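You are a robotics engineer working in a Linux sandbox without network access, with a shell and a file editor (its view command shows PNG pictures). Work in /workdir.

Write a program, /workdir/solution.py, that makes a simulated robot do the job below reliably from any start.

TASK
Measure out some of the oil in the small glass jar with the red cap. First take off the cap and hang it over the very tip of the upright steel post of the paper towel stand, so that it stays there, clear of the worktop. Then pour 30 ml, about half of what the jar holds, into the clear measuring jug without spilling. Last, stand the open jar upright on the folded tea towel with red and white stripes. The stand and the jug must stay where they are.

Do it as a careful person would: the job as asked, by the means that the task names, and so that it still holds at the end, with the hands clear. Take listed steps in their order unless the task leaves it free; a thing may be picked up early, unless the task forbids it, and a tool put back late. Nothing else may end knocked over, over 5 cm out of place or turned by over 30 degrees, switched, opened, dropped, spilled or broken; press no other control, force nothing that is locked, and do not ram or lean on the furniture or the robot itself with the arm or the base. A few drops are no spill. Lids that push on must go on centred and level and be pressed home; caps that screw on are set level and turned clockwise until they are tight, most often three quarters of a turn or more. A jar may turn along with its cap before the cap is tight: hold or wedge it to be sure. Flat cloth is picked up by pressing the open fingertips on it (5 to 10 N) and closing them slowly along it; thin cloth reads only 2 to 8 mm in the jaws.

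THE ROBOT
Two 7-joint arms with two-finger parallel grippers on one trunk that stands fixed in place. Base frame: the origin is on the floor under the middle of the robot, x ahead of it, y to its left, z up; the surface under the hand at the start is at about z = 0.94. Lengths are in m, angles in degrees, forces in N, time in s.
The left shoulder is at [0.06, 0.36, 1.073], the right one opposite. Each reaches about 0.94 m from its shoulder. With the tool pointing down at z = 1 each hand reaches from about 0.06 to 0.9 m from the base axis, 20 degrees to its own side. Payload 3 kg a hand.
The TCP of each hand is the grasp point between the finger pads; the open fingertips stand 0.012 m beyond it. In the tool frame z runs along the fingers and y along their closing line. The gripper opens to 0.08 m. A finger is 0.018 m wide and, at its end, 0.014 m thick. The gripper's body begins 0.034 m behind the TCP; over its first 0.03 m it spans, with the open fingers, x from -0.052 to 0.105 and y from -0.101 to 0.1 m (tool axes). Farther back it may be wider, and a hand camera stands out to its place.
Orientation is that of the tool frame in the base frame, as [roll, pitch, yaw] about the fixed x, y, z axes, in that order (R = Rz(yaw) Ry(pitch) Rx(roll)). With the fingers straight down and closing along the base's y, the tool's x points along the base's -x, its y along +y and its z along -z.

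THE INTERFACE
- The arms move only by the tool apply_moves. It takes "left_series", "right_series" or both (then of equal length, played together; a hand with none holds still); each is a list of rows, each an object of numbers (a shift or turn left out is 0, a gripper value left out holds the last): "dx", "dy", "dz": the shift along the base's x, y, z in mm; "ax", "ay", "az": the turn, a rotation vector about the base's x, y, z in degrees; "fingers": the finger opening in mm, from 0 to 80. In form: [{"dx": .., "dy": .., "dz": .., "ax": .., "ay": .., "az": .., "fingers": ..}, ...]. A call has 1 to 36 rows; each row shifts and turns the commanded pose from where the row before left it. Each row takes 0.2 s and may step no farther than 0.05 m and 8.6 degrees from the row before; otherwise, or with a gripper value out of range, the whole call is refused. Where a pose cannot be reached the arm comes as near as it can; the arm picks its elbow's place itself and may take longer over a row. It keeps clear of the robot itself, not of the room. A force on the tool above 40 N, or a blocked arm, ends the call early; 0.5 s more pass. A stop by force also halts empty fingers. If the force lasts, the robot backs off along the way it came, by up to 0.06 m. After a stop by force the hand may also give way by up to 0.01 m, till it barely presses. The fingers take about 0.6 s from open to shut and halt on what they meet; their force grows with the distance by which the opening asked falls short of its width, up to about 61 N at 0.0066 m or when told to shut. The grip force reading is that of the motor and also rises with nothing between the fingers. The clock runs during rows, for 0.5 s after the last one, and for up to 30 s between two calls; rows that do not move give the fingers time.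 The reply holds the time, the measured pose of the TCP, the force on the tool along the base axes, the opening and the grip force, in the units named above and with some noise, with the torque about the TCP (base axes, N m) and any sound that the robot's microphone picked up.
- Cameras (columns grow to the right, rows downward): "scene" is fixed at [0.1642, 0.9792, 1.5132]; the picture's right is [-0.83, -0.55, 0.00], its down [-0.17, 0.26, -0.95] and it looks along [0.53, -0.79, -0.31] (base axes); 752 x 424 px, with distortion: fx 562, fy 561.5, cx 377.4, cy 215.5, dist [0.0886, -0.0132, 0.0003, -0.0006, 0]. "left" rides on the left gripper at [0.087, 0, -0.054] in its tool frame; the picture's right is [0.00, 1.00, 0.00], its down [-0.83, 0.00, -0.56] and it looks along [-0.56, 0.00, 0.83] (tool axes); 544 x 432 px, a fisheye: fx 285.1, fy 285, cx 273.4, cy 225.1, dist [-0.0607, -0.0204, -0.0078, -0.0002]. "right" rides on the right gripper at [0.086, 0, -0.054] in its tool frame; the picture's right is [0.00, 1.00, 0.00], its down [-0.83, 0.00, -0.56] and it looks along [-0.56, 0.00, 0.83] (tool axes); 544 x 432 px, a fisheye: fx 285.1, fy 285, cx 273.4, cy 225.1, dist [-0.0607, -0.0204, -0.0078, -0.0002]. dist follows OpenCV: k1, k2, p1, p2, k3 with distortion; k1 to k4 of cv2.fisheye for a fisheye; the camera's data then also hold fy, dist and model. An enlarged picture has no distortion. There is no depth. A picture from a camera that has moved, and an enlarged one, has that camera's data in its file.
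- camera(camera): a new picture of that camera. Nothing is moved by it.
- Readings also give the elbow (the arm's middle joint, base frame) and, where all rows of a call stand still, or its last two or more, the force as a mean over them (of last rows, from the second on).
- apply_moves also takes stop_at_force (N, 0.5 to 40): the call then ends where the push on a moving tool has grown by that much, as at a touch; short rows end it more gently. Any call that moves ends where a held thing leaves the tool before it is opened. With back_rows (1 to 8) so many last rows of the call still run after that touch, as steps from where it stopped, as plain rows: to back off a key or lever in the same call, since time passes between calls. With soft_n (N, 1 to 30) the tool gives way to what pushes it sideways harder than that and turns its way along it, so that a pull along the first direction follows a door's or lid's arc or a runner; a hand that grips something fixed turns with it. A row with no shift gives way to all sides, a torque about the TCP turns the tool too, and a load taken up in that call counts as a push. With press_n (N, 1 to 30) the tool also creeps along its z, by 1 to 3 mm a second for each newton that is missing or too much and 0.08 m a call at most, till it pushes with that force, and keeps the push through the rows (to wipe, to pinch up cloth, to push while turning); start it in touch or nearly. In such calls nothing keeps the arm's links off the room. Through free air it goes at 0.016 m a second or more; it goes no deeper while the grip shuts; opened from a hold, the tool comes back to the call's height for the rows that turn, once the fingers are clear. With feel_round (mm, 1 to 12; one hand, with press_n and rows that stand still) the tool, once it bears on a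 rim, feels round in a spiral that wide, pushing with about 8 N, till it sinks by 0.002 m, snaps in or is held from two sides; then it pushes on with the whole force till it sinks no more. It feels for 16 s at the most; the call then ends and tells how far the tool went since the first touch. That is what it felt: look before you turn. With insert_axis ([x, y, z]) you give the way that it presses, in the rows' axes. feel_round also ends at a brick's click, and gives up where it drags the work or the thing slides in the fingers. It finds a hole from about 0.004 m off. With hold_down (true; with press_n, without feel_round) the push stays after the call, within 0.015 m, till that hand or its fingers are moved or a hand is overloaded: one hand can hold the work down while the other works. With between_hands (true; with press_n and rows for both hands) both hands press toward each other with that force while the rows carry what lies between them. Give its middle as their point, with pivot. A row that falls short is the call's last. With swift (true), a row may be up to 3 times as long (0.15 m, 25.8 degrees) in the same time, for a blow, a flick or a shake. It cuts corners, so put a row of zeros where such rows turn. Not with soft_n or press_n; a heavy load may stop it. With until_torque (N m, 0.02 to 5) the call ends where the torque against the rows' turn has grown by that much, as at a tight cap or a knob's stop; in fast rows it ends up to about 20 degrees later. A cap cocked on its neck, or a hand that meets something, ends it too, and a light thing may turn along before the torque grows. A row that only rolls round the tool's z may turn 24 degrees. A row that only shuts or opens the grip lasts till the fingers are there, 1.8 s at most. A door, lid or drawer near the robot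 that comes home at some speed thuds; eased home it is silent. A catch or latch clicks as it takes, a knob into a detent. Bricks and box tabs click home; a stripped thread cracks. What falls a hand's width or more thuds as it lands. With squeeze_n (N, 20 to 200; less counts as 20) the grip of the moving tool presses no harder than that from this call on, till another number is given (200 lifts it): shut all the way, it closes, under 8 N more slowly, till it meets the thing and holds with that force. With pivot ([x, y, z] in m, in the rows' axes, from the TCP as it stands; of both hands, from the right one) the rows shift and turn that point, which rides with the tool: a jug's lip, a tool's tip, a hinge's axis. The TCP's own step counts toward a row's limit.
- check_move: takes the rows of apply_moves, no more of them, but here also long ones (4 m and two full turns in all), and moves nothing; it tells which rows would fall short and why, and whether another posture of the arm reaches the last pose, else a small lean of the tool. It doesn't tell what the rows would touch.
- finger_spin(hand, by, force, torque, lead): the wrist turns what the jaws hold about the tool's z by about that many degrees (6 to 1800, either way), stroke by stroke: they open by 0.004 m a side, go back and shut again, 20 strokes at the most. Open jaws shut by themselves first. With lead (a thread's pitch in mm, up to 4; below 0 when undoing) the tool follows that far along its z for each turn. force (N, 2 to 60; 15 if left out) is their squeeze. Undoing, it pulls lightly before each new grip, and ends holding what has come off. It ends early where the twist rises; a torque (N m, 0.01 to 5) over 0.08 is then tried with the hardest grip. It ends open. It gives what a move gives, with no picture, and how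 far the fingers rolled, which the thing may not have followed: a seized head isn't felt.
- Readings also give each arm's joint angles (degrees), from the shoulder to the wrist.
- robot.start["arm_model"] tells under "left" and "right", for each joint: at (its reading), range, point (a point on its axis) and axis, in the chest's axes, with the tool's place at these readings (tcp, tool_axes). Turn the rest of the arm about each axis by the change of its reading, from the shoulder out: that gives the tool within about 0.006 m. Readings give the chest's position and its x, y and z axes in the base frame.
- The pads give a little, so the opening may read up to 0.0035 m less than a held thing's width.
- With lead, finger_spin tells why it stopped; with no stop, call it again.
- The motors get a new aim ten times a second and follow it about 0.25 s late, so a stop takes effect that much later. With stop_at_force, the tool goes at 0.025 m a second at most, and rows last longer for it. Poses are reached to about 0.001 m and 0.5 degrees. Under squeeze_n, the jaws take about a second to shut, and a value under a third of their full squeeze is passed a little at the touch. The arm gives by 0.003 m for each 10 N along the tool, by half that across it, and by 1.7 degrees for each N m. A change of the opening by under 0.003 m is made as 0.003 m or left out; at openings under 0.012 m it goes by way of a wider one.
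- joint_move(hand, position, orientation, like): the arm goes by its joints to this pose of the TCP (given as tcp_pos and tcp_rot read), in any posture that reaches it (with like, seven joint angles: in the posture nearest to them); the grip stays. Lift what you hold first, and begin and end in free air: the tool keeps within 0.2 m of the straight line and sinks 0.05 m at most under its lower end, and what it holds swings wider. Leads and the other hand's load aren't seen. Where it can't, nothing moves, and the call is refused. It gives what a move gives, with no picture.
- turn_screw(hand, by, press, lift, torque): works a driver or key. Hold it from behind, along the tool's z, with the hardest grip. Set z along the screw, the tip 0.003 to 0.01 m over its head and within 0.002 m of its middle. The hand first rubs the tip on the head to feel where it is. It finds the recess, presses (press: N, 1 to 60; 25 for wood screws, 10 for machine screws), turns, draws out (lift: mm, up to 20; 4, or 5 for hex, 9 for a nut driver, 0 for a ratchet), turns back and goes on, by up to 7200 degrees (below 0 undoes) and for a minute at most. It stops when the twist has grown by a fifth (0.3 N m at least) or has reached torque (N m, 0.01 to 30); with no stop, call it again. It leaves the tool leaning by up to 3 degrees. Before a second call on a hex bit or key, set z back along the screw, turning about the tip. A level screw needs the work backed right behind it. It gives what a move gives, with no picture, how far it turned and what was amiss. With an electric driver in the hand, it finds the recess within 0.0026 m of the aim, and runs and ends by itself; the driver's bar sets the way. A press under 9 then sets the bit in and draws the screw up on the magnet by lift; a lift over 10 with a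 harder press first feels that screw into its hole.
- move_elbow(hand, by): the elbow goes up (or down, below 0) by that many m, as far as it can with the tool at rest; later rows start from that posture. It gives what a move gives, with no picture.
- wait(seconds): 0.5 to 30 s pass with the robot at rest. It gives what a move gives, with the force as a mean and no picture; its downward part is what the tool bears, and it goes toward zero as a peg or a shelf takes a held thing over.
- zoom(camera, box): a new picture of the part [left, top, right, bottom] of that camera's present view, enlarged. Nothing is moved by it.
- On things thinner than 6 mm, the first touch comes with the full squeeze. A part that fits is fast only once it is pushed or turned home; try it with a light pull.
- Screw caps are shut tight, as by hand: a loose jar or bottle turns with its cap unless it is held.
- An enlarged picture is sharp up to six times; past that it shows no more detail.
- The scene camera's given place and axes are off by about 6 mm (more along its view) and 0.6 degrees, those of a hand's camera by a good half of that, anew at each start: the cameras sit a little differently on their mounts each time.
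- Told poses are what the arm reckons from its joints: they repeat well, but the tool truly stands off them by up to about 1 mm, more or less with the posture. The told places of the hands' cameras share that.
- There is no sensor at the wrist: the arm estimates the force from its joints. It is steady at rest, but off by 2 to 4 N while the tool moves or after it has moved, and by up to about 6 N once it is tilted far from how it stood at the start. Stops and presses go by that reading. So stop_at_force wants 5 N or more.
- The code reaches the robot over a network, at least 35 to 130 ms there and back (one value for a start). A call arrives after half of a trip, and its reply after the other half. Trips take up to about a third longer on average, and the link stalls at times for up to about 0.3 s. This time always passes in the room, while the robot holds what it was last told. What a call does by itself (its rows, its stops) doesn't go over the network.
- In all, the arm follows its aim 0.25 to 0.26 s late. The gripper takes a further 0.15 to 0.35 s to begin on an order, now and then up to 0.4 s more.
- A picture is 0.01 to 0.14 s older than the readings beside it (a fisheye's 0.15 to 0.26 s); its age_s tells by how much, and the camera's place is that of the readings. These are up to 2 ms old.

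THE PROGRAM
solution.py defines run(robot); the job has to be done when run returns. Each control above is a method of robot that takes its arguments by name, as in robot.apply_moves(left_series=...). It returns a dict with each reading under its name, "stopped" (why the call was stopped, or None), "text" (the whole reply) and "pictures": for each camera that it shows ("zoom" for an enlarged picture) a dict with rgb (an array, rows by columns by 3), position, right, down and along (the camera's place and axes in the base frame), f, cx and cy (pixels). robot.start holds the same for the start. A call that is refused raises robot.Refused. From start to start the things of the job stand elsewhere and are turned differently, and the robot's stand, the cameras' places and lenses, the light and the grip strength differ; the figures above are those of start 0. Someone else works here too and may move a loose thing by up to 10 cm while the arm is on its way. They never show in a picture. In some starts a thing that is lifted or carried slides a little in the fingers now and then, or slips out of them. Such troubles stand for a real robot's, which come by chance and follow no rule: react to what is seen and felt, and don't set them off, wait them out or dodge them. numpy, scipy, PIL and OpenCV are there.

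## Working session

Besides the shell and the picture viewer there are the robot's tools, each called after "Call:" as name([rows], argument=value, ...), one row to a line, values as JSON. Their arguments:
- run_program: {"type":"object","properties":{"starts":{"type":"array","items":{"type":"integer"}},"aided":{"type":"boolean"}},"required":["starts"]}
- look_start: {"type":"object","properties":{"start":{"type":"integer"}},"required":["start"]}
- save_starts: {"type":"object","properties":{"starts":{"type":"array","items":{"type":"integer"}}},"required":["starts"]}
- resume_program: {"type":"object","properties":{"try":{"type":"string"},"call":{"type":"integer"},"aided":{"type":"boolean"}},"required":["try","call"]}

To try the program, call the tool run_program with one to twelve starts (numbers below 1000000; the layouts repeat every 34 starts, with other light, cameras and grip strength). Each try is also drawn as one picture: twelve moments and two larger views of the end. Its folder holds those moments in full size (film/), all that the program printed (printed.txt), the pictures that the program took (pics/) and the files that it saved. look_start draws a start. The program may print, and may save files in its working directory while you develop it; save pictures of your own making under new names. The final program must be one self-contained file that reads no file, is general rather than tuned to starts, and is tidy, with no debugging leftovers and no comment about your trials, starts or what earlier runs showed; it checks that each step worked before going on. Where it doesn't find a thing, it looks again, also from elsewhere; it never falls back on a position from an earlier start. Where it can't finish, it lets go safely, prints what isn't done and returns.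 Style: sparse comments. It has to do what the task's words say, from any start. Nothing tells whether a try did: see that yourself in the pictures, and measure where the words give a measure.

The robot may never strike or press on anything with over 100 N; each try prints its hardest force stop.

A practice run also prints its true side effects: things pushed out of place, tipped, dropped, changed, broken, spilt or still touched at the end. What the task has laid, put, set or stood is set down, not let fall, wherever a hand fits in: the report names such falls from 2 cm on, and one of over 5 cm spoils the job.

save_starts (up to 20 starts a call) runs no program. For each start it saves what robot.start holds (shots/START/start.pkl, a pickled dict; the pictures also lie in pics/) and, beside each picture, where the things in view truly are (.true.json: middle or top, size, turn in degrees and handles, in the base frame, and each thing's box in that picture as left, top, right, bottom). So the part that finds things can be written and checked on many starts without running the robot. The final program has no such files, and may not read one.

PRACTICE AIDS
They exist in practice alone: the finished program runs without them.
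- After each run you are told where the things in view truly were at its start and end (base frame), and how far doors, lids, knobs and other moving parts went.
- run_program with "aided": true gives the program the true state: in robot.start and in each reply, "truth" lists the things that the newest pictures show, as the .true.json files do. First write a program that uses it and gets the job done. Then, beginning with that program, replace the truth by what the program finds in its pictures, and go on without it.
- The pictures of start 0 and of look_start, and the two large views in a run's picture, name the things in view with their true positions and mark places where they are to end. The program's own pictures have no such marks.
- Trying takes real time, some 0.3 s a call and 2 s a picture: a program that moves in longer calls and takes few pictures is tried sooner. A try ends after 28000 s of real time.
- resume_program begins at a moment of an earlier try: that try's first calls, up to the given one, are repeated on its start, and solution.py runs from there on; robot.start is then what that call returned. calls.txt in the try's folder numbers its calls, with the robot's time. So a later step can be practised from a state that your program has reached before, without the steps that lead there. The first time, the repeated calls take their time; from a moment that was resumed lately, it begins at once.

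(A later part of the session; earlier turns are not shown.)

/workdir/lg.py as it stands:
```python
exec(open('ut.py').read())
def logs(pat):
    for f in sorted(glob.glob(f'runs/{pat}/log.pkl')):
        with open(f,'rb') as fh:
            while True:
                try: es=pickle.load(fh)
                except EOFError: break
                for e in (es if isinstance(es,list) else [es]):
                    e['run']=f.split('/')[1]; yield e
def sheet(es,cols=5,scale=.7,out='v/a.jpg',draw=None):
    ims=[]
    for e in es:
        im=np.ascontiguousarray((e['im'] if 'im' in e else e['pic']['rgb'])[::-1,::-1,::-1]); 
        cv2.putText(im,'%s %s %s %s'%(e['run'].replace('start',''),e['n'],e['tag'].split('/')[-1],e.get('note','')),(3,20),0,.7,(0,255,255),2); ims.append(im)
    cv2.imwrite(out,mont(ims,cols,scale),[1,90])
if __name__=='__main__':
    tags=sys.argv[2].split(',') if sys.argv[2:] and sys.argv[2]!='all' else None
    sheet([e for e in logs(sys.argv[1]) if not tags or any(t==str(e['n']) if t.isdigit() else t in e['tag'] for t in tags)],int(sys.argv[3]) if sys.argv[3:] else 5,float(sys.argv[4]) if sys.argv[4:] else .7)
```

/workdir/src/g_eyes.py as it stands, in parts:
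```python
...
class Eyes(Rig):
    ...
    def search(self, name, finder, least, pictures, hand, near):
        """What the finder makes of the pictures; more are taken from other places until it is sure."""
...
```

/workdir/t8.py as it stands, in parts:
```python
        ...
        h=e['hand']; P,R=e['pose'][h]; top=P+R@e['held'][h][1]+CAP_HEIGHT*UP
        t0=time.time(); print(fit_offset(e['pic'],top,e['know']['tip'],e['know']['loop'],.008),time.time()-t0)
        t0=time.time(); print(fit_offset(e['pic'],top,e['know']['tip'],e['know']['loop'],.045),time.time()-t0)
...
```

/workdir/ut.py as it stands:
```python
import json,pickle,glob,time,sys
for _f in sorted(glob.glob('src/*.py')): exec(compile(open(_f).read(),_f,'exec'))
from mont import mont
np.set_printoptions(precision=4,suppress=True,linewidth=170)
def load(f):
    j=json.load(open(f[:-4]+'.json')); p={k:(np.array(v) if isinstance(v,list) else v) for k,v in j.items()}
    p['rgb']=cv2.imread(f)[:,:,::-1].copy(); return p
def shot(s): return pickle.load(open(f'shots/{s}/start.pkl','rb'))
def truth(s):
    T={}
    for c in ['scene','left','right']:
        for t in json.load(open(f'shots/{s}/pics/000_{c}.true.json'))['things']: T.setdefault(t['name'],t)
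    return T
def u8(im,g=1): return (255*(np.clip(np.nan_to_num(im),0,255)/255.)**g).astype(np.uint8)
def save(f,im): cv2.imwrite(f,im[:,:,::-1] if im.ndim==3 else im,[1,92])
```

```bash
cd /workdir; cut -c1-270 runs/016_start83/dev.txt | sed -n '14,90p'; python3 lg.py "016_start83" all 5 0.7
```

```text
8 attempt/open_jar/pick_jar/grip_from_above/centre_cap/slide apply 33.8 right [0.4608, 0.0002, 1.1163] F [0.0, -0.1, 1.3] w 0.0801 0.0801  
10   PIC attempt/open_jar/pick_jar/grip_from_above/centre_cap/see_cap right {} TRUE foot [0.463, 0.0, 0.9395] 0 5.0 cap [0.463, 0.0, 1.046] 0
      fit_cap ([0.4607, 0.0006, 1.0404] 0.9997) (1.7s)
11 attempt/open_jar/pick_jar/grip_from_above/approach/slide apply 38.0 right [0.4633, -0.0008, 1.0755] F [0.1, -0.1, 2.4] w 0.0801 0.0801  
12 attempt/open_jar/pick_jar/grip_from_above/approach/feel apply 40.7 right [0.4636, -0.0009, 1.0365] F [1.0, 0.3, 2.9] w 0.0801 0.0801  
14   PIC attempt/open_jar/pick_jar/grip_from_above/see_cap right {} TRUE foot [0.463, 0.0, 0.9395] 0 5.0 cap [0.463, 0.0, 1.046] 0
      fit_cap ([0.4629, -0.0003, 1.046] 0.8975) (0.0s)
15 attempt/open_jar/pick_jar/grip_from_above/shut_on/grip apply 43.8 right [0.4636, -0.0009, 1.0366] F [0.8, 0.1, 2.9] w 0.0801 0.0385  
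16 attempt/open_jar/pick_jar/shift/slide apply 45.9 right [0.4634, -0.001, 1.0565] F [0.7, 0.7, -2.4] w 0.0801 0.0385  
17 attempt/open_jar/pick_jar/shift/slide apply 47.5 right [0.4641, -0.001, 1.1167] F [0.9, 0.4, -3.2] w 0.0801 0.0385  
18 attempt/open_jar/give_to_holder/give_to_holder/present/reach joint_move RAISED the jar slipped out of the fingers 51.4 [0.42, 0.39, 1.3731] [0.4545, 0.012, 1.2044]
DRAW BACK the jar slipped out of the fingers
19 attempt/draw_back/draw_back/grip apply 52.7 left [0.42, 0.39, 1.3731] F [1.8, -0.8, -1.0] w 0.0801 0.0  
20 attempt/draw_back/draw_back/back_off/shift/slide apply 54.0 left [0.3983, 0.4024, 1.4159] F [1.2, -0.3, -1.7] w 0.0801 0.0  
21 attempt/draw_back/draw_back/park/reach joint 55.0 left [0.4198, 0.3898, 1.373] F [0.8, -0.2, 0.2] w 0.0801 0.0  dq 0
22 attempt/draw_back/draw_back/grip apply 57.0 right [0.4545, 0.0119, 1.2044] F [0.8, 0.3, 0.2] w 0.0801 0.0801  
23 attempt/draw_back/draw_back/back_off/shift/slide apply 58.3 right [0.4541, 0.0117, 1.2542] F [1.0, -0.1, -1.1] w 0.0801 0.0801  
24 attempt/draw_back/draw_back/park/reach joint 60.3 right [0.4194, -0.3906, 1.3727] F [0.9, -0.1, 1.5] w 0.0801 0.0801  dq 0
25 attempt/open_jar/pick_jar/find_jar/search/look_over/reach joint 62.1 right [0.3885, -0.0492, 1.3251] F [1.5, -0.3, 0.7] w 0.0801 0.0801  dq 1
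27   PIC attempt/open_jar/pick_jar/find_jar/search/look_over right {} TRUE foot [0.578, 0.043, 0.9195] 88 -79.0 cap [0.624, 0.048, 0.981] 88
      find_cap (([0.6223, 0.0435, 0.97] [0.5974, 0.802, 0.0]) 0.6551) (0.5s)
      find_lie [0.8719, 0.4897, 0.0] (0.0s)
28 attempt/open_jar/pick_jar/right_jar/take_fallen/reach joint 65.8 right [0.4942, -0.0136, 1.1838] F [-0.4, -0.5, 1.8] w 0.0801 0.0801  dq 0
29 attempt/open_jar/pick_jar/right_jar/take_fallen/reach joint 67.4 right [0.5334, -0.0064, 1.0456] F [0.1, 0.5, 2.9] w 0.0801 0.0801  dq 1
31   PIC attempt/open_jar/pick_jar/right_jar/take_fallen right {} TRUE foot [0.578, 0.043, 0.9195] 88 -79.0 cap [0.624, 0.048, 0.981] 88
      find_cap (([0.6276, 0.0483, 0.97] [0.0708, 0.9975, 0.0]) 0.4451) (0.3s)
DRAW BACK the fallen jar could not be gripped
32 attempt/draw_back/draw_back/grip apply 70.1 left [0.4201, 0.3906, 1.3729] F [1.6, -0.6, 0.0] w 0.0801 0.0801  
33 attempt/draw_back/draw_back/back_off/shift/slide apply 71.4 left [0.3986, 0.4026, 1.4164] F [0.9, -0.3, -1.5] w 0.0801 0.0801  
34 attempt/draw_back/draw_back/park/reach joint 72.4 left [0.4198, 0.3895, 1.3731] F [1.6, 0.5, 0.7] w 0.0801 0.0801  dq 0
35 attempt/draw_back/draw_back/grip apply 73.8 right [0.5331, -0.0064, 1.0452] F [0.1, 0.1, 2.5] w 0.0801 0.0801  
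36 attempt/draw_back/draw_back/back_off/shift/slide apply 75.1 right [0.5183, -0.0152, 1.0922] F [0.7, 0.8, -1.5] w 0.0801 0.0801  
37 attempt/draw_back/draw_back/park/reach joint 77.8 right [0.4201, -0.389, 1.3732] F [0.9, -1.7, 1.5] w 0.0801 0.0801  dq 0
38 attempt/open_jar/pick_jar/find_jar/search/look_over/reach joint 80.3 right [0.5251, -0.2052, 1.3951] F [0.7, 0.4, 0.3] w 0.0801 0.0801  dq 1
39 attempt/open_jar/pick_jar/find_jar/search/look_over/reach joint 82.0 right [0.5579, -0.004, 1.3261] F [0.7, -0.9, 0.8] w 0.0801 0.0801  dq 2
41   PIC attempt/open_jar/pick_jar/find_jar/search/look_over right {} TRUE foot [0.578, 0.043, 0.9195] 88 -79.0 cap [0.624, 0.048, 0.981] 88
      find_cap (([0.6244, 0.045, 0.97] [0.999, 0.0441, 0.0]) 0.706) (0.6s)
      find_lie [0.9935, 0.1137, 0.0] (0.0s)
42 attempt/open_jar/pick_jar/right_jar/take_fallen/reach joint 87.0 right [0.4898, 0.0151, 1.2916] F [1.3, -0.9, 1.9] w 0.0801 0.0801  dq 4
43 attempt/open_jar/pick_jar/right_jar/take_fallen/reach joint 88.7 right [0.5228, 0.0338, 1.0446] F [1.1, -1.1, 2.3] w 0.0801 0.0801  dq 1
45   PIC attempt/open_jar/pick_jar/right_jar/take_fallen right {} TRUE foot [0.578, 0.043, 0.9195] 88 -79.0 cap [0.624, 0.048, 0.981] 88
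      find_cap (([0.629, 0.046, 0.97] [0.9911, 0.1335, 0.0]) 0.3126) (0.2s)
DRAW BACK the fallen jar could not be gripped
46 attempt/draw_back/draw_back/grip apply 91.4 left [0.42, 0.39, 1.373] F [0.8, -0.7, -0.3] w 0.0801 0.0801  
47 attempt/draw_back/draw_back/back_off/shift/slide apply 92.7 left [0.3986, 0.4026, 1.4164] F [2.2, -0.1, -0.2] w 0.0801 0.0801  
48 attempt/draw_back/draw_back/park/reach joint 93.7 left [0.4204, 0.3898, 1.3727] F [0.7, -0.3, 1.4] w 0.0801 0.0801  dq 1
49 attempt/draw_back/draw_back/grip apply 95.1 right [0.5229, 0.0337, 1.0446] F [1.7, -0.5, 1.3] w 0.0801 0.0801  
50 attempt/draw_back/draw_back/back_off/shift/slide apply 96.4 right [0.5061, 0.0319, 1.092] F [1.4, 0.7, -0.3] w 0.0801 0.0801  
51 attempt/draw_back/draw_back/park/reach joint 98.2 right [0.5321, -0.1987, 1.263] F [1.2, 0.0, -0.1] w 0.0801 0.0801  dq 1
52 attempt/draw_back/draw_back/park/reach joint 100.0 right [0.4199, -0.3904, 1.3726] F [0.7, -1.2, 1.4] w 0.0801 0.0801  dq 0
53 attempt/open_jar/pick_jar/find_jar/search/look_over/reach joint 101.8 right [0.531, -0.2249, 1.3997] F [0.3, -1.5, 1.5] w 0.0801 0.0801  dq 0
54 attempt/open_jar/pick_jar/find_jar/search/look_over/reach joint 104.2 right [0.562, -0.007, 1.3268] F [0.3, 0.2, 0.0] w 0.0801 0.0801  dq 4
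55 attempt/open_jar/pick_jar/find_jar/search/look_over/reach/slide apply 105.7 right [0.5613, -0.0043, 1.3248] F [0.5, -0.5, 2.0] w 0.0801 0.0801  
57   PIC attempt/open_jar/pick_jar/find_jar/search/look_over right {} TRUE foot [0.578, 0.043, 0.9195] 88 -79.0 cap [0.624, 0.048, 0.981] 88
      find_cap (([0.6245, 0.0441, 0.97] [-0.9998, -0.0192, 0.0]) 0.7192) (0.6s)
      find_lie [0.996, 0.0889, 0.0] (0.0s)
58 attempt/open_jar/pick_jar/right_jar/take_fallen/reach joint 110.3 right [0.5128, 0.0118, 1.2118] F [2.5, 0.3, 1.0] w 0.0801 0.0801  dq 7
59 attempt/open_jar/pick_jar/right_jar/take_fallen/reach joint 111.7 right [0.5229, 0.0357, 1.0452] F [2.6, -1.3, 1.6] w 0.0801 0.0801  dq 6
61   PIC attempt/open_jar/pick_jar/right_jar/take_fallen right {} TRUE foot [0.578, 0.043, 0.9195] 88 -79.0 cap [0.624, 0.048, 0.981] 88
      find_cap (([0.6307, 0.0466, 0.97] [0.9948, 0.1014, 0.0]) 0.3105) (0.3s)
DRAW BACK the fallen jar could not be gripped
62 attempt/draw_back/draw_back/grip apply 114.4 left [0.4201, 0.3899, 1.3729] F [0.4, 0.2, 0.2] w 0.0801 0.0801  
63 attempt/draw_back/draw_back/back_off/shift/slide apply 115.8 left [0.3992, 0.4029, 1.4165] F [1.3, -0.6, 0.5] w 0.0801 0.0801  
64 attempt/draw_back/draw_back/park/reach joint 116.8 left [0.4201, 0.39, 1.3728] F [1.7, 0.0, -0.2] w 0.0801 0.0801  dq 0
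65 attempt/draw_back/draw_back/grip apply 118.1 right [0.523, 0.0354, 1.0454] F [2.3, -1.4, 1.2] w 0.0801 0.0801  
66 attempt/draw_back/draw_back/back_off/shift/slide apply 119.5 right [0.5054, 0.0336, 1.0923] F [0.7, -0.9, -0.2] w 0.0801 0.0801  
67 attempt/draw_back/draw_back/park/reach joint 121.3 right [0.5312, -0.1979, 1.2631] F [1.5, -0.1, 0.4] w 0.0801 0.0801  dq 1
68 attempt/draw_back/draw_back/park/reach joint 123.0 right [0.4194, -0.3903, 1.3729] F [2.3, -0.1, 1.3] w 0.0801 0.0801  dq 0
```

View /workdir/v/a.jpg

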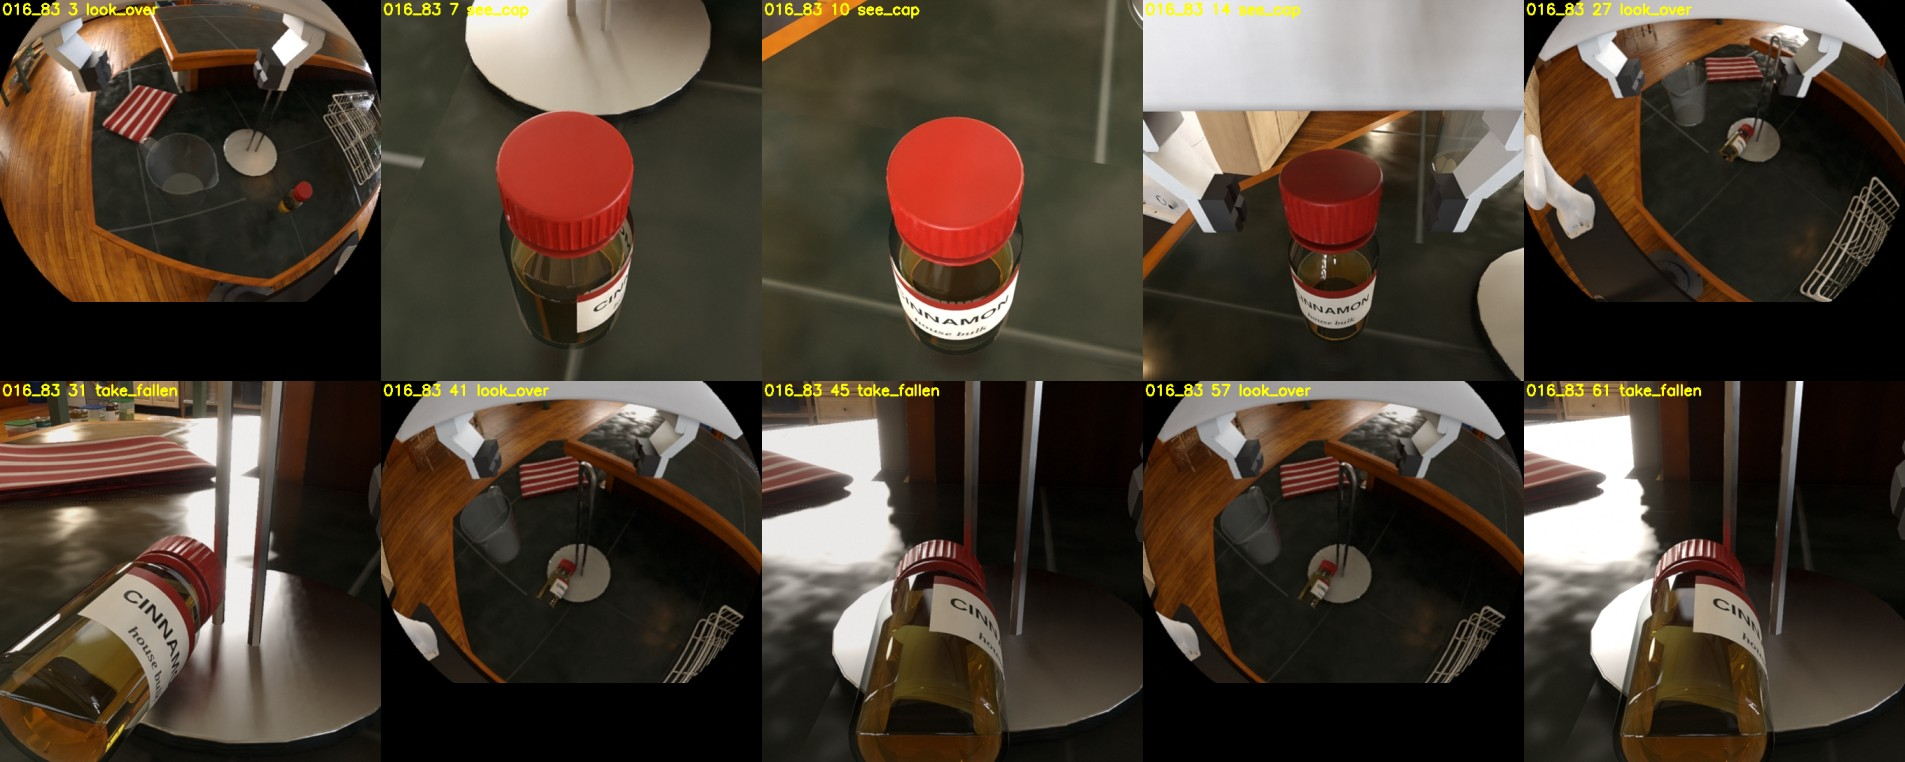

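```bash
cd /workdir; cut -c1-290 runs/016_start91/dev.txt | sed -n '58,135p'; python3 lg.py "016_start91" hang 5 0.7
```

```text
50 attempt/hang/take_cap/show_jar/slide apply 119.9 left [0.3999, -0.0016, 1.3074] F [-0.6, -1.4, -0.3] w 0.0442 0.0696  
51 attempt/hang/take_cap/reach/slide apply 120.9 right [0.4004, 0.0002, 1.4305] F [2.0, 0.3, -1.1] w 0.0442 0.0696  
53   PIC attempt/hang/take_cap/see_cap right {'left': [0.4, 0.0, 1.265]} TRUE foot [0.4, -0.002, 1.2655] 1 -166.0 cap [0.4, -0.001, 1.375] 1
      fit_cap ([0.4027, 0.0039, 1.3796] 0.8585) (0.2s)
54 attempt/hang/take_cap/reach joint 123.9 right [0.3671, -0.0056, 1.4327] F [1.9, 2.0, -0.1] w 0.0442 0.0696  dq 0
55 attempt/hang/take_cap/reach joint 125.7 right [0.3733, -0.0117, 1.4235] F [-0.6, 2.6, -1.1] w 0.0442 0.0696  dq 1
56 attempt/hang/take_cap/reach joint 127.5 right [0.4025, -0.0535, 1.4126] F [-1.9, 3.5, 1.9] w 0.0442 0.0696  dq 0
58   PIC attempt/hang/take_cap/see_cap right {'left': [0.4, 0.0, 1.265]} TRUE foot [0.4, -0.003, 1.2655] 1 -166.0 cap [0.4, -0.002, 1.375] 1
      fit_cap ([0.4004, 0.001, 1.3763] 0.9002) (0.3s)
59 attempt/hang/take_cap/approach/slide apply 130.1 right [0.4, -0.0317, 1.3921] F [-2.0, 3.9, 0.3] w 0.0442 0.0696  
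60 attempt/hang/take_cap/approach/feel apply 132.9 right [0.4004, 0.0009, 1.3695] F [-1.9, 1.3, 0.2] w 0.0442 0.0696  
61 attempt/hang/take_cap/shut_on/grip apply 135.7 right [0.4005, 0.0009, 1.3696] F [-2.0, 1.4, 0.0] w 0.0442 0.0387  
62 attempt/hang/take_cap/shift/slide apply 138.9 right [0.4006, 0.0011, 1.4093] F [-0.4, 1.6, 0.0] w 0.0442 0.0387  
63 attempt/hang/take_cap/back_off/shift/slide apply 140.5 right [0.4, -0.0477, 1.444] F [-1.0, 2.2, -0.1] w 0.0442 0.0387  
64 attempt/hang/hang_cap/reach joint 142.8 right [0.6053, -0.0756, 1.3516] F [0.7, 1.5, -0.5] w 0.0442 0.0387  dq 2
65 attempt/hang/hang_cap/reach joint 144.5 right [0.7291, -0.0453, 1.2838] F [-0.3, -0.8, 0.3] w 0.0442 0.0387  dq 2
66 attempt/hang/hang_cap/see_post/see_post/slide apply 145.3 right [0.7288, -0.0451, 1.2839] F [0.0, -0.7, 0.3] w 0.0442 0.0387  
68   PIC attempt/hang/hang_cap/see_post/see_post right {'left': [0.4004, 0.001, 1.265], 'right': [0.7285, -0.0453, 1.273]} TRUE foot [0.401, -0.002, 1.2655] 1 -166.0 cap [0.726, -0.046, 1.289] 1
69 attempt/hang/hang_cap/see_post/see_post/slide apply 147.7 right [0.7414, -0.078, 1.2836] F [0.3, 0.6, 0.0] w 0.0442 0.0387  
71   PIC attempt/hang/hang_cap/see_post/see_post right {'left': [0.4004, 0.001, 1.265], 'right': [0.7419, -0.0776, 1.273]} TRUE foot [0.401, -0.003, 1.2655] 1 -166.0 cap [0.738, -0.078, 1.289] 1
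72 attempt/hang/hang_cap/see_post/see_post/slide apply_moves RAISED the cap slipped out of the fingers 152.8 [0.4001, -0.0023, 1.307] [0.756, -0.1107, 1.2838]
DRAW BACK the cap slipped out of the fingers
73 attempt/draw_back/draw_back/grip apply 155.0 right [0.7561, -0.1107, 1.2837] F [2.1, -0.3, -0.7] w 0.0442 0.08  
74 attempt/draw_back/draw_back/back_off/shift/slide apply 156.4 right [0.7181, -0.1263, 1.3121] F [1.5, 1.5, 0.6] w 0.0442 0.08  
75 attempt/draw_back/draw_back/park/reach joint 158.0 right [0.5995, -0.2864, 1.3659] F [0.8, 1.2, -0.4] w 0.0442 0.08  dq 1
76 attempt/draw_back/draw_back/park/reach joint 159.6 right [0.42, -0.39, 1.373] F [1.9, -0.4, 0.2] w 0.0442 0.08  dq 0
77 attempt/hang/take_cap/show_jar/slide apply 160.4 left [0.3993, -0.0032, 1.3067] F [-0.5, -1.3, 0.3] w 0.0442 0.08  
78 attempt/hang/take_cap/reach joint 163.0 right [0.4561, -0.1929, 1.4285] F [0.8, 1.3, -0.6] w 0.0442 0.08  dq 1
79 attempt/hang/take_cap/reach joint 164.7 right [0.3996, -0.0003, 1.4302] F [0.9, -0.1, 0.3] w 0.0442 0.08  dq 8
81   PIC attempt/hang/take_cap/see_cap right {'left': [0.4, 0.0, 1.265]} TRUE foot [0.4, -0.004, 1.2655] 1 -166.0 cap [0.703, -0.197, 0.958] 0
      fit_cap ([0.4014, -0.0031, 1.3619] 0.4878) (0.2s)
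DRAW BACK None
82 attempt/hang/fetch_cap/draw_back/draw_back/grip apply 168.2 right [0.3994, 0.0001, 1.4293] F [0.7, -0.4, 0.8] w 0.0442 0.08  
83 attempt/hang/fetch_cap/draw_back/draw_back/back_off/shift/slide apply 169.7 right [0.3998, -0.0001, 1.4595] F [2.1, -0.1, -0.8] w 0.0442 0.08  
84 attempt/hang/fetch_cap/draw_back/draw_back/park/reach joint 171.9 right [0.4578, -0.1602, 1.4707] F [1.7, 0.9, -0.4] w 0.0442 0.08  dq 1
85 attempt/hang/fetch_cap/draw_back/draw_back/park/reach joint 174.0 right [0.4196, -0.3901, 1.3728] F [0.1, 0.5, 0.6] w 0.0442 0.08  dq 0
86 attempt/hang/fetch_cap/park/reach joint 176.3 left [0.42, 0.3906, 1.3734] F [0.0, -2.4, 0.2] w 0.0441 0.08  dq 1
87 attempt/hang/fetch_cap/search/look_over/reach joint 178.9 right [0.548, -0.186, 1.3501] F [2.0, 1.1, 1.2] w 0.0441 0.08  dq 1
89   PIC attempt/hang/fetch_cap/search/look_over right {'left': [0.4207, 0.3933, 1.3315]} TRUE foot [0.42, 0.39, 1.3315] 0 -166.0 cap [0.703, -0.197, 0.958] 0
      find_cap (([0.7033, -0.1994, 0.949] [0.0, 0.0, 1.0]) 1.0) (0.7s)
90 attempt/hang/fetch_cap/take_fallen/reach joint 183.4 right [0.7029, -0.1994, 1.0371] F [2.2, 0.4, 1.5] w 0.0441 0.08  dq 1
92   PIC attempt/hang/fetch_cap/take_fallen right {'left': [0.4207, 0.3933, 1.3315]} TRUE foot [0.42, 0.39, 1.3315] 0 -166.0 cap [0.703, -0.197, 0.958] 0
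      find_cap (([0.701, -0.1987, 0.949] [0.0, 0.0, 1.0]) 0.9978) (0.4s)
93 attempt/hang/fetch_cap/take_fallen/approach/slide apply 186.3 right [0.7008, -0.1984, 0.9977] F [1.3, 0.3, 0.7] w 0.0441 0.08  
94 attempt/hang/fetch_cap/take_fallen/approach/feel apply 189.1 right [0.7007, -0.1989, 0.9577] F [1.1, 0.8, 0.1] w 0.0441 0.08  
95 attempt/hang/fetch_cap/take_fallen/grip apply 192.3 right [0.7009, -0.1986, 0.9577] F [1.1, 0.7, 0.0] w 0.0441 0.038  
96 attempt/hang/fetch_cap/take_fallen/shift/slide apply 195.3 right [0.7005, -0.1983, 1.0383] F [1.8, 1.7, -0.3] w 0.0441 0.038  
97 attempt/hang/fetch_cap/park/reach joint 197.1 right [0.5944, -0.3088, 1.2583] F [2.4, 2.2, 0.8] w 0.0441 0.038  dq 4
98 attempt/hang/fetch_cap/park/reach joint 198.8 right [0.4199, -0.3902, 1.3731] F [2.0, 0.2, -1.2] w 0.0441 0.0376  dq 1
99 attempt/hang/rest_cap/show_jar/reach joint 200.7 left [0.3991, 0.0473, 1.3064] F [-0.6, -0.9, 0.3] w 0.0441 0.0376  dq 0
100 attempt/hang/rest_cap/show_jar/slide apply 202.1 left [0.4, -0.0032, 1.3064] F [0.2, -0.4, -0.4] w 0.0441 0.0376  
101 attempt/hang/rest_cap/lower_onto/reach joint 204.4 right [0.4587, -0.1825, 1.4575] F [1.9, 1.1, 1.7] w 0.0441 0.0376  dq 0
102 attempt/hang/rest_cap/lower_onto/reach joint 206.4 right [0.3991, 0.0001, 1.4542] F [1.0, 0.8, 0.3] w 0.0441 0.0374  dq 3
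103 attempt/hang/rest_cap/lower_onto/touch_down/slide apply 207.6 right [0.3999, -0.0002, 1.4147] F [2.0, 0.7, 1.1] w 0.0441 0.0374  
104 attempt/hang/rest_cap/lower_onto/touch_down/feel apply 211.8 right [0.3996, -0.0006, 1.3872] F [0.0, 1.0, 0.1] w 0.0441 0.0374 stopped in row 18 (right hand): the force on the tool changed by as much as was asked; the commanded pose now lies on the row's line, as far along as the tool 
105 attempt/hang/rest_cap apply 229.0 right [0.4014, -0.0043, 1.3853] F [3.1, 1.6, 8.6] w 0.0441 0.0374  
106 attempt/hang/rest_cap/slide apply 229.8 right [0.4005, -0.0021, 1.386] F [3.4, -3.1, 6.9] w 0.0441 0.0374  
107 attempt/hang/rest_cap/let_go/grip apply 231.6 right [0.3994, -0.0009, 1.3834] F [2.2, 0.7, 1.1] w 0.0441 0.0705  
108 attempt/hang/rest_cap/back_off/shift/slide apply 233.2 right [0.3987, -0.0016, 1.4439] F [1.6, -0.5, 0.3] w 0.0441 0.0705  
109 attempt/hang/take_cap/show_jar/slide apply 234.0 left [0.3996, -0.0031, 1.3064] F [-0.8, -2.4, -0.7] w 0.0441 0.0705  
110 attempt/hang/take_cap/reach joint 235.0 right [0.3996, -0.0003, 1.4297] F [0.6, 0.3, 1.3] w 0.0441 0.0705  dq 0
112   PIC attempt/hang/take_cap/see_cap right {'left': [0.4, 0.0, 1.265]} TRUE foot [0.4, -0.003, 1.2645] 0 -166.0 cap [0.404, -0.001, 1.38] 25
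      fit_cap ([0.4007, -0.0036, 1.3637] 0.6231) (0.2s)
113 attempt/hang/take_cap/reach joint 238.5 right [0.3575, -0.0694, 1.4169] F [1.3, 1.4, -0.2] w 0.0441 0.0705  dq 1
114 attempt/hang/take_cap/reach joint_move RAISED joint_move was refused: it found no way there; nothing moved 238.5 [0.3995, -0.0032, 1.3064] [0.3575, -0.0694, 1.4169]
DRAW BACK joint_move was refused: it found no way there; nothing moved
115 attempt/draw_back/draw_back/grip apply 240.2 right [0.3576, -0.0693, 1.417] F [1.3, 1.5, -0.1] w 0.0441 0.08  
116 attempt/draw_back/draw_back/back_off/shift/slide apply 241.6 right [0.3696, -0.0896, 1.4613] F [-0.1, 1.5, 0.1] w 0.0441 0.08  
117 attempt/draw_back/draw_back/park/reach joint 243.8 right [0.4201, -0.3907, 1.3727] F [1.1, 1.7, 0.8] w 0.0441 0.08  dq 1
118 attempt/hang/take_cap/show_jar/slide apply 244.6 left [0.3995, -0.0031, 1.3064] F [-0.6, -1.6, 0.4] w 0.0441 0.08  
119 attempt/hang/take_cap/reach joint 247.1 right [0.4558, -0.1891, 1.4278] F [1.1, 1.4, 0.6] w 0.0441 0.08  dq 1
120 attempt/hang/take_cap/reach joint 248.8 right [0.3993, -0.0003, 1.4297] F [1.2, 0.6, 0.2] w 0.0441 0.08  dq 6
122   PIC attempt/hang/take_cap/see_cap right {'left': [0.4, 0.0, 1.265]} TRUE foot [0.4, -0.003, 1.2645] 0 -166.0 cap [0.404, -0.001, 1.38] 25
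      fit_cap ([0.4003, -0.0035, 1.3656] 0.6218) (0.2s)
123 attempt/hang/take_cap/reach joint 252.8 right [0.3658, -0.0287, 1.4259] F [1.5, 0.9, 0.7] w 0.0441 0.08  dq 4
124 attempt/hang/take_cap/reach joint 254.4 right [0.348, -0.0823, 1.4233] F [-0.6, 2.3, -0.1] w 0.0441 0.08  dq 0
125 attempt/hang/take_cap/reach joint 255.7 right [0.3991, -0.0608, 1.3995] F [-1.3, 1.9, 0.5] w 0.0441 0.08  dq 1
127   PIC attempt/hang/take_cap/see_cap right {'left': [0.4, 0.0, 1.265]} TRUE foot [0.4, -0.003, 1.2645] 0 -166.0 cap [0.404, -0.001, 1.38] 25
```

View /workdir/v/a.jpg

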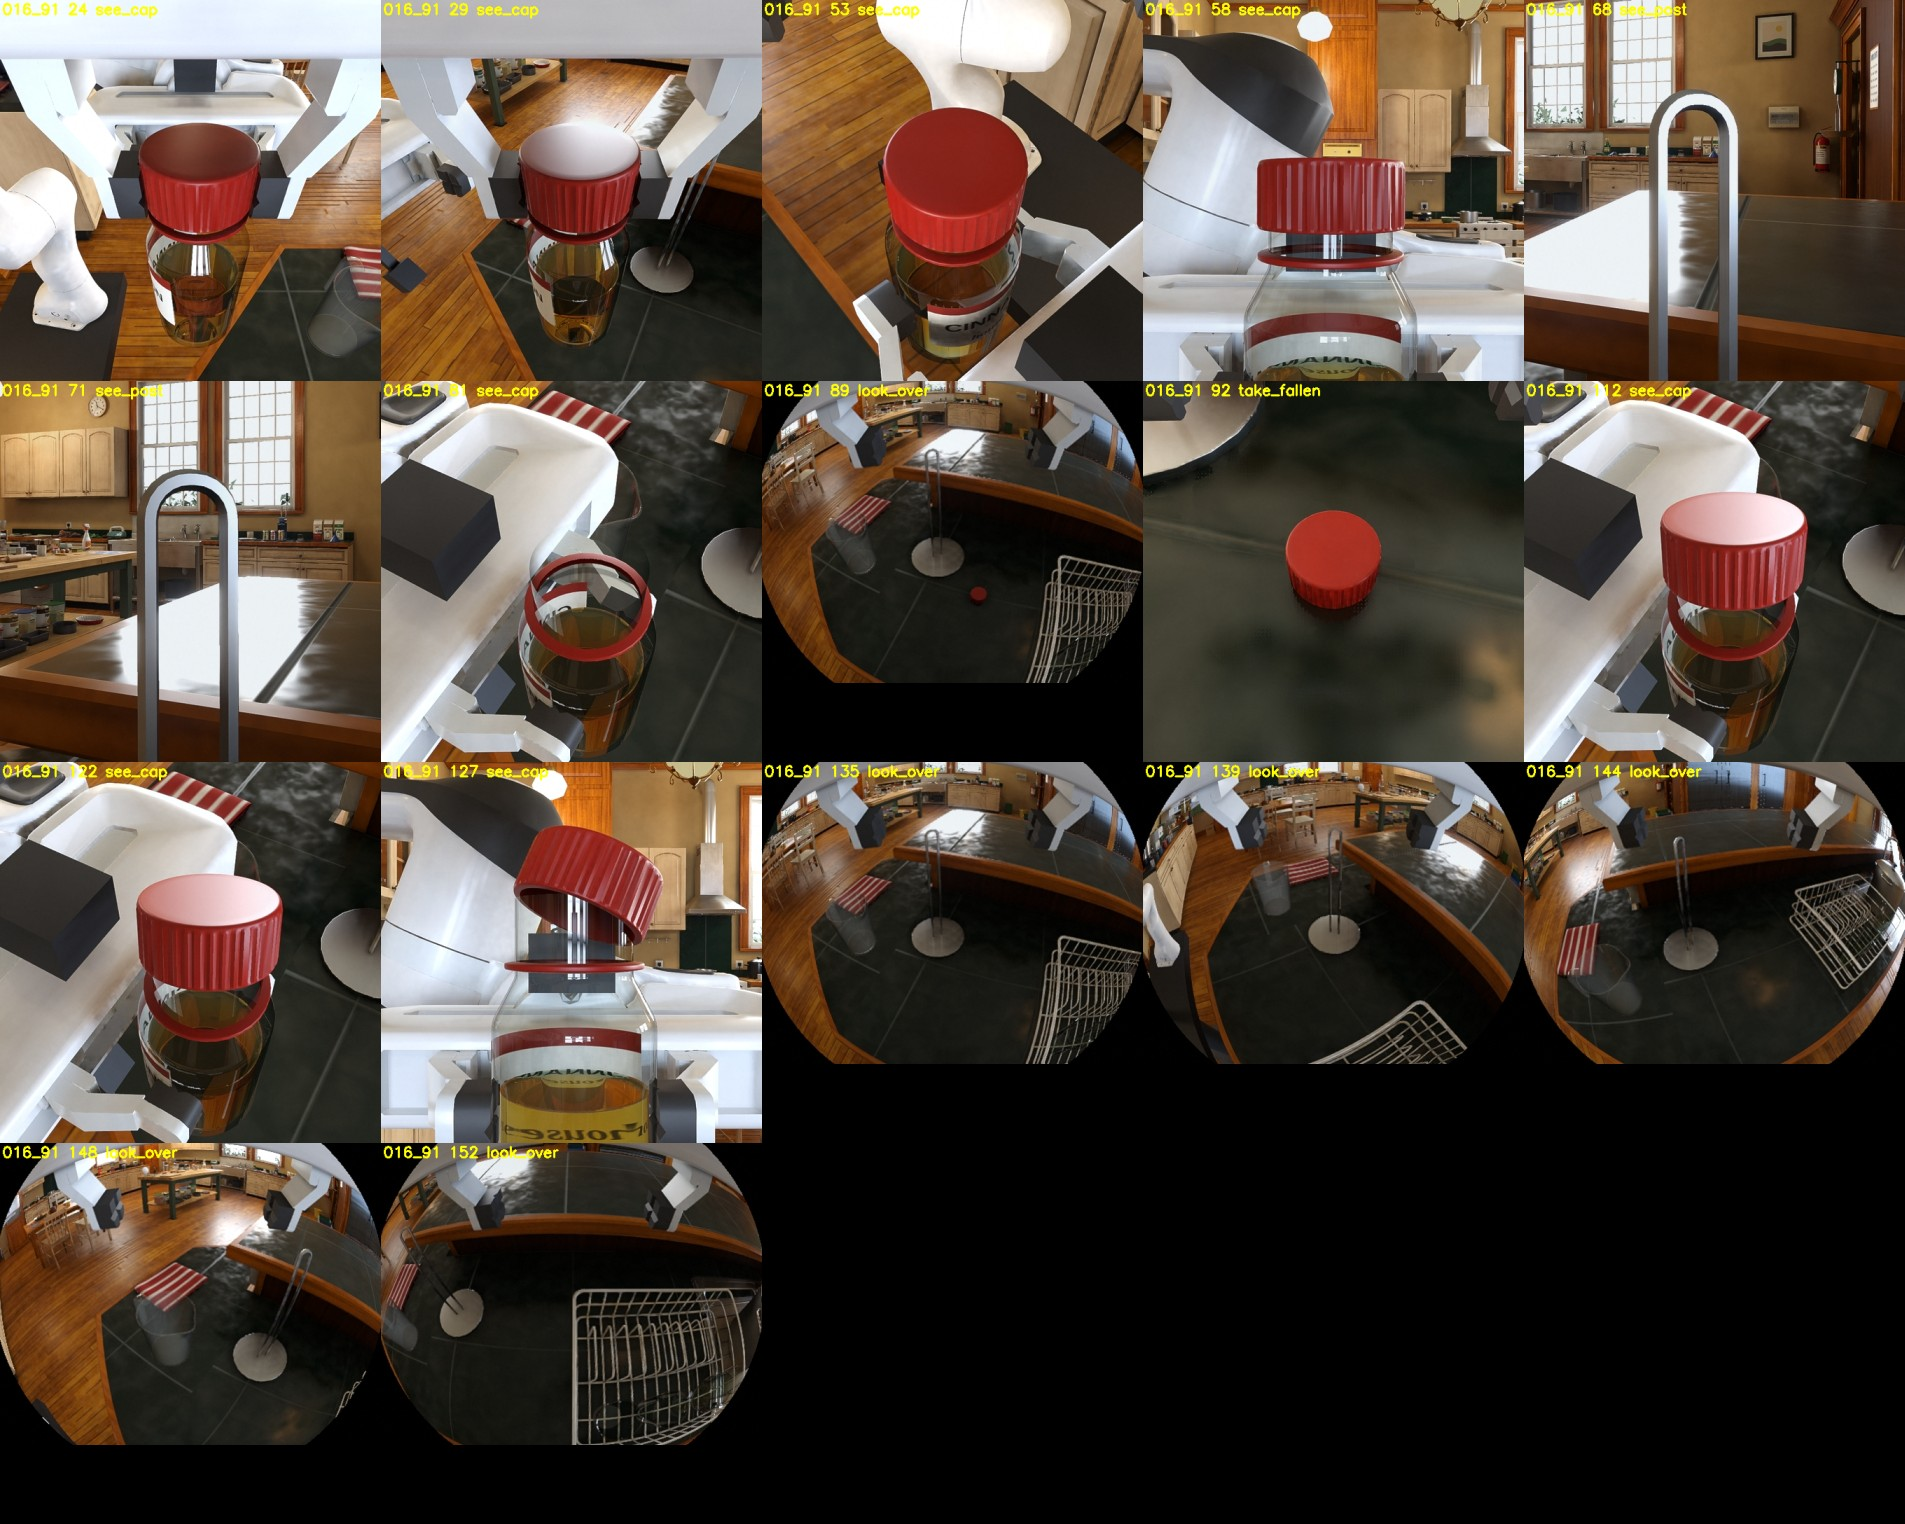

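```bash
cd /workdir; cat > t9.py <<'E'
import re,glob,numpy as np,collections
np.set_printoptions(precision=1,suppress=True,linewidth=200)
R=collections.defaultdict(list)
for f in sorted(glob.glob('runs/01[56]_*/dev.txt')):
    L=open(f).read().split('\n'); k=collections.Counter()
    for i,l in enumerate(L):
        if 'PIC' in l and 'see_cap' in l and 'fit_cap' in L[i+1]:
            tag=l.split()[2].split('/')[-2]; k[tag]+=1
            if k[tag]>2: continue
            cap=np.array(eval(re.search(r'cap (\[.*?\])',l.split('TRUE')[1]).group(1))); est=np.array(eval(re.search(r'(\[.*?\])',L[i+1]).group(1)))
            sign=np.array([1,1 if l.split()[3]=='right' else -1,1])
            R[tag,k[tag]].append(np.r_[(est-cap)*1e3*sign,float(L[i+1].split()[4][:-1])*100])
for k,v in R.items(): print(k,len(v),'mean',np.mean(v,0),'sd',np.std(v,0))
E
python3 t9.py; for s in 71 72 76 77 82 84 87 100 74 86; do echo == $s $(grep "fit_post" runs/016_start$s/dev.txt | tail -1) $(grep cap_hangs runs/016_start$s/dev.txt | sed 's/.*cap \[/[/'); grep "fit_offset\|balance_cap/feel" runs/016_start$s/dev.txt | sed 's/attempt.*apply//; s/ F .*//; s/fit_offset//; s/(0.[0-9]s)//' | paste - - - ; done
```

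```text
('centre_cap', 1) 24 mean [ 0.2 -0.5 -0.4 98. ] sd [3.2 2.1 3.7 2.3]
('centre_cap', 2) 24 mean [ 0.6  0.2 -0.1 99.1] sd [2.2 3.1 3.6 0.7]
('grip_from_above', 1) 24 mean [ 0.2  0.3  0.  76.2] sd [0.8 0.8 0.  6.8]
('hanging_foot', 1) 23 mean [-0.1 -0.2 -0.2 71.9] sd [0.3 0.8 0.8 4.9]
('hanging_foot', 2) 18 mean [-0.4 -0.1 -0.4 62.6] sd [ 0.8  0.7  1.3 13.7]
('unscrew', 1) 23 mean [ 0.2  0.   0.1 98. ] sd [0.8 0.7 0.5 1.4]
('take_cap', 1) 23 mean [ 1.7  3.4  3.4 86.4] sd [2.3 1.  1.1 2.6]
('take_cap', 2) 23 mean [ 0.4  1.3  0.7 82.3] sd [0.9 1.  0.6 4.1]
('hang_cap', 1) 22 mean [ 0.9  0.7  1.4 76. ] sd [0.8 1.2 0.8 8.3]
('hang_cap', 2) 1 mean [-0.6 -0.2  1.7 73.4] sd [0. 0. 0. 0.]
== 71 fit_post ([0.8065, -0.069, 1.2537] 114.3056 0.8176) (5.2s) [0.805, -0.07, 1.255] 7
       (-0.0003 [-0.1574, -0.9875, 0.0] 0.7156) 	       (0.0 [0.7988, -0.6015, 0.0] 0.3371) 	100  197.3 right [0.806, -0.0687, 1.2482]
       (0.0006 [-0.1649, -0.9863, 0.0] 0.6537) 	       (0.0008 [0.7988, -0.6015, 0.0] 0.277) 	105  201.7 right [0.8058, -0.0697, 1.2484]
       (-0.0003 [-0.1556, -0.9878, 0.0] 0.6268) 	       (0.0004 [0.7988, -0.6015, 0.0] 0.2846) 	
== 72 fit_post ([0.6712, -0.191, 1.2537] 106.112 0.7959) (5.0s) [0.672, -0.191, 1.255] 11
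       (0.0002 [-0.5112, -0.8594, 0.0] 0.738) 	       (-0.0017 [-0.9012, 0.4335, 0.0] 0.3608) 	91  175.5 right [0.6713, -0.1915, 1.2491]
       (-0.0003 [-0.5063, -0.8623, 0.0] 0.6728) 	       (-0.0015 [-0.9012, 0.4335, 0.0] 0.3103) 	
== 76 fit_post ([0.6714, -0.1611, 1.2546] 99.0928 0.6931) (4.6s) [0.671, -0.163, 1.255] 7
       (-0.0008 [0.9994, 0.0333, -0.0] 0.5704) 	       (-0.0018 [0.7081, -0.7061, 0.0] 0.3675) 	107  202.3 right [0.6703, -0.1614, 1.2489]
       (0.0003 [0.9998, 0.0197, -0.0] 0.5274) 	       (-0.001 [0.7081, -0.7061, 0.0] 0.377) 	112  206.8 right [0.6709, -0.1615, 1.249]
       (0.001 [0.9997, 0.0238, -0.0] 0.5413) 	       (-0.0011 [0.7081, -0.7061, 0.0] 0.377) 	117  211.0 right [0.6718, -0.1618, 1.2487]
       (-0.0002 [0.9995, 0.032, -0.0] 0.5045) 	       (-0.002 [0.7081, -0.7061, 0.0] 0.3751) 	
== 77 fit_post ([0.8114, -0.2132, 1.2536] 133.6314 0.8193) (5.3s) [0.812, -0.214, 1.255] 11
       (-0.0003 [-0.5658, -0.8246, 0.0] 0.6259) 	       (-0.0031 [-1.0, -0.0073, 0.0] 0.2742) 	91  181.4 right [0.8117, -0.2131, 1.2563]
       (-0.0002 [-0.5675, -0.8234, 0.0] 0.6253) 	       (-0.003 [-1.0, -0.0073, 0.0] 0.2777) 	97  188.0 right [0.8116, -0.2132, 1.256]
       (0.0001 [-0.5699, -0.8217, 0.0] 0.6302) 	       (-0.0028 [-1.0, -0.0073, 0.0] 0.289) 	103  194.6 right [0.8117, -0.2132, 1.2563]
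       (-0.0 [-0.5711, -0.8209, 0.0] 0.6638) 	       (-0.003 [-1.0, -0.0073, 0.0] 0.2778) 	109  201.7 right [0.8119, -0.2136, 1.2502]
       (-0.0003 [-0.5674, -0.8235, 0.0] 0.6429) 	       (-0.002 [-1.0, -0.0073, 0.0] 0.2638) 	
== 82 fit_post ([0.7166, -0.1654, 1.2535] 83.8592 0.7578) (4.7s) [0.713, -0.165, 1.245] 60
       (0.0004 [0.4883, -0.8727, 0.0] 0.6711) 	       (0.0012 [0.5481, -0.8364, 0.0] 0.3273) 	90  174.9 right [0.7163, -0.1654, 1.2493]
       (0.0002 [0.4907, -0.8713, 0.0] 0.6753) 	       (-0.0023 [0.5481, -0.8364, 0.0] 0.3317) 	
== 84 fit_post ([0.8212, -0.2345, 1.2533] 176.7516 0.7442) (4.2s) [0.819, -0.234, 1.255] 9
       (-0.0002 [0.1828, -0.9832, 0.0] 0.5361) 	       (0.0008 [-0.96, 0.2801, 0.0] 0.4299) 	73  150.1 right [0.821, -0.2346, 1.2487]
       (-0.0003 [0.1821, -0.9833, 0.0] 0.5359) 	       (0.0009 [-0.96, 0.2801, 0.0] 0.3236) 	
== 87 fit_post ([0.5965, 0.4066, 1.2532] 129.1519 0.7406) (4.9s) [0.597, 0.407, 1.255] 8
       (-0.0004 [-0.6655, -0.7464, 0.0] 0.551) 	       (0.0 [0.899, 0.4379, -0.0] 0.5397) 	91  178.9 left [0.5969, 0.4066, 1.249]
       (-0.0002 [-0.6682, -0.744, 0.0] 0.523) 	       (0.0 [0.899, 0.4379, -0.0] 0.5581) 	
== 100 fit_post ([0.8936, -0.0111, 1.2541] 112.1361 0.7353) (4.6s) [0.893, -0.011, 1.255] 14
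       (-0.0013 [0.588, -0.8089, 0.0] 0.7487) 	       (0.0005 [0.927, 0.375, -0.0] 0.1795) 	91  176.2 right [0.8924, -0.0102, 1.2494]
       (-0.0002 [0.5793, -0.8151, 0.0] 0.7049) 	       (0.0004 [0.927, 0.375, -0.0] 0.1976) 	
== 74 fit_post ([0.62, 0.5025, 1.2525] 26.1589 0.7669) (4.8s) [0.622, 0.502, 1.255] 7
       (0.0018 [0.2701, -0.9628, 0.0] 0.6479) 	       (0.0022 [-0.5891, -0.8081, 0.0] 0.2561) 	118  220.4 left [0.6208, 0.5011, 1.2482]
       (-0.0001 [0.2904, -0.9569, 0.0] 0.635) 	       (0.0014 [-0.5891, -0.8081, 0.0] 0.214) 	
== 86 fit_post ([0.8276, -0.043, 1.2537] 4.8466 0.7586) (4.8s) [0.826, -0.043, 1.256] 7
       (0.0005 [0.4036, -0.9149, 0.0] 0.6322) 	       (-0.0014 [-0.9471, 0.3209, 0.0] 0.454) 	80  162.6 right [0.8279, -0.0436, 1.2487]
       (-0.0003 [0.4103, -0.912, 0.0] 0.6071) 	       (-0.0006 [-0.9471, 0.3209, 0.0] 0.3614) 	
```

```bash
cd /workdir; cat > t10.py <<'E'
exec(open('tv.py').read())
es=[e for e in logs('016_*') if 'off_tip' in e['tag']]
import collections
by=collections.defaultdict(list)
for e in es: by[e['run']].append(e)
out=[]
for r,v in by.items():
    for e in (v[1],v[-1]):
        e=dict(e); im=e['pic']['rgb']; e['im']=cv2.resize(im,(544,544))[::-1,::-1]; out.append(e); 
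print(v[1]['pic']['rgb'].shape,v[1]['pic']['f'])
sheet(out,5,.7)
E
python3 t10.py
```

```text
(421, 752, 3) 2323.6
```

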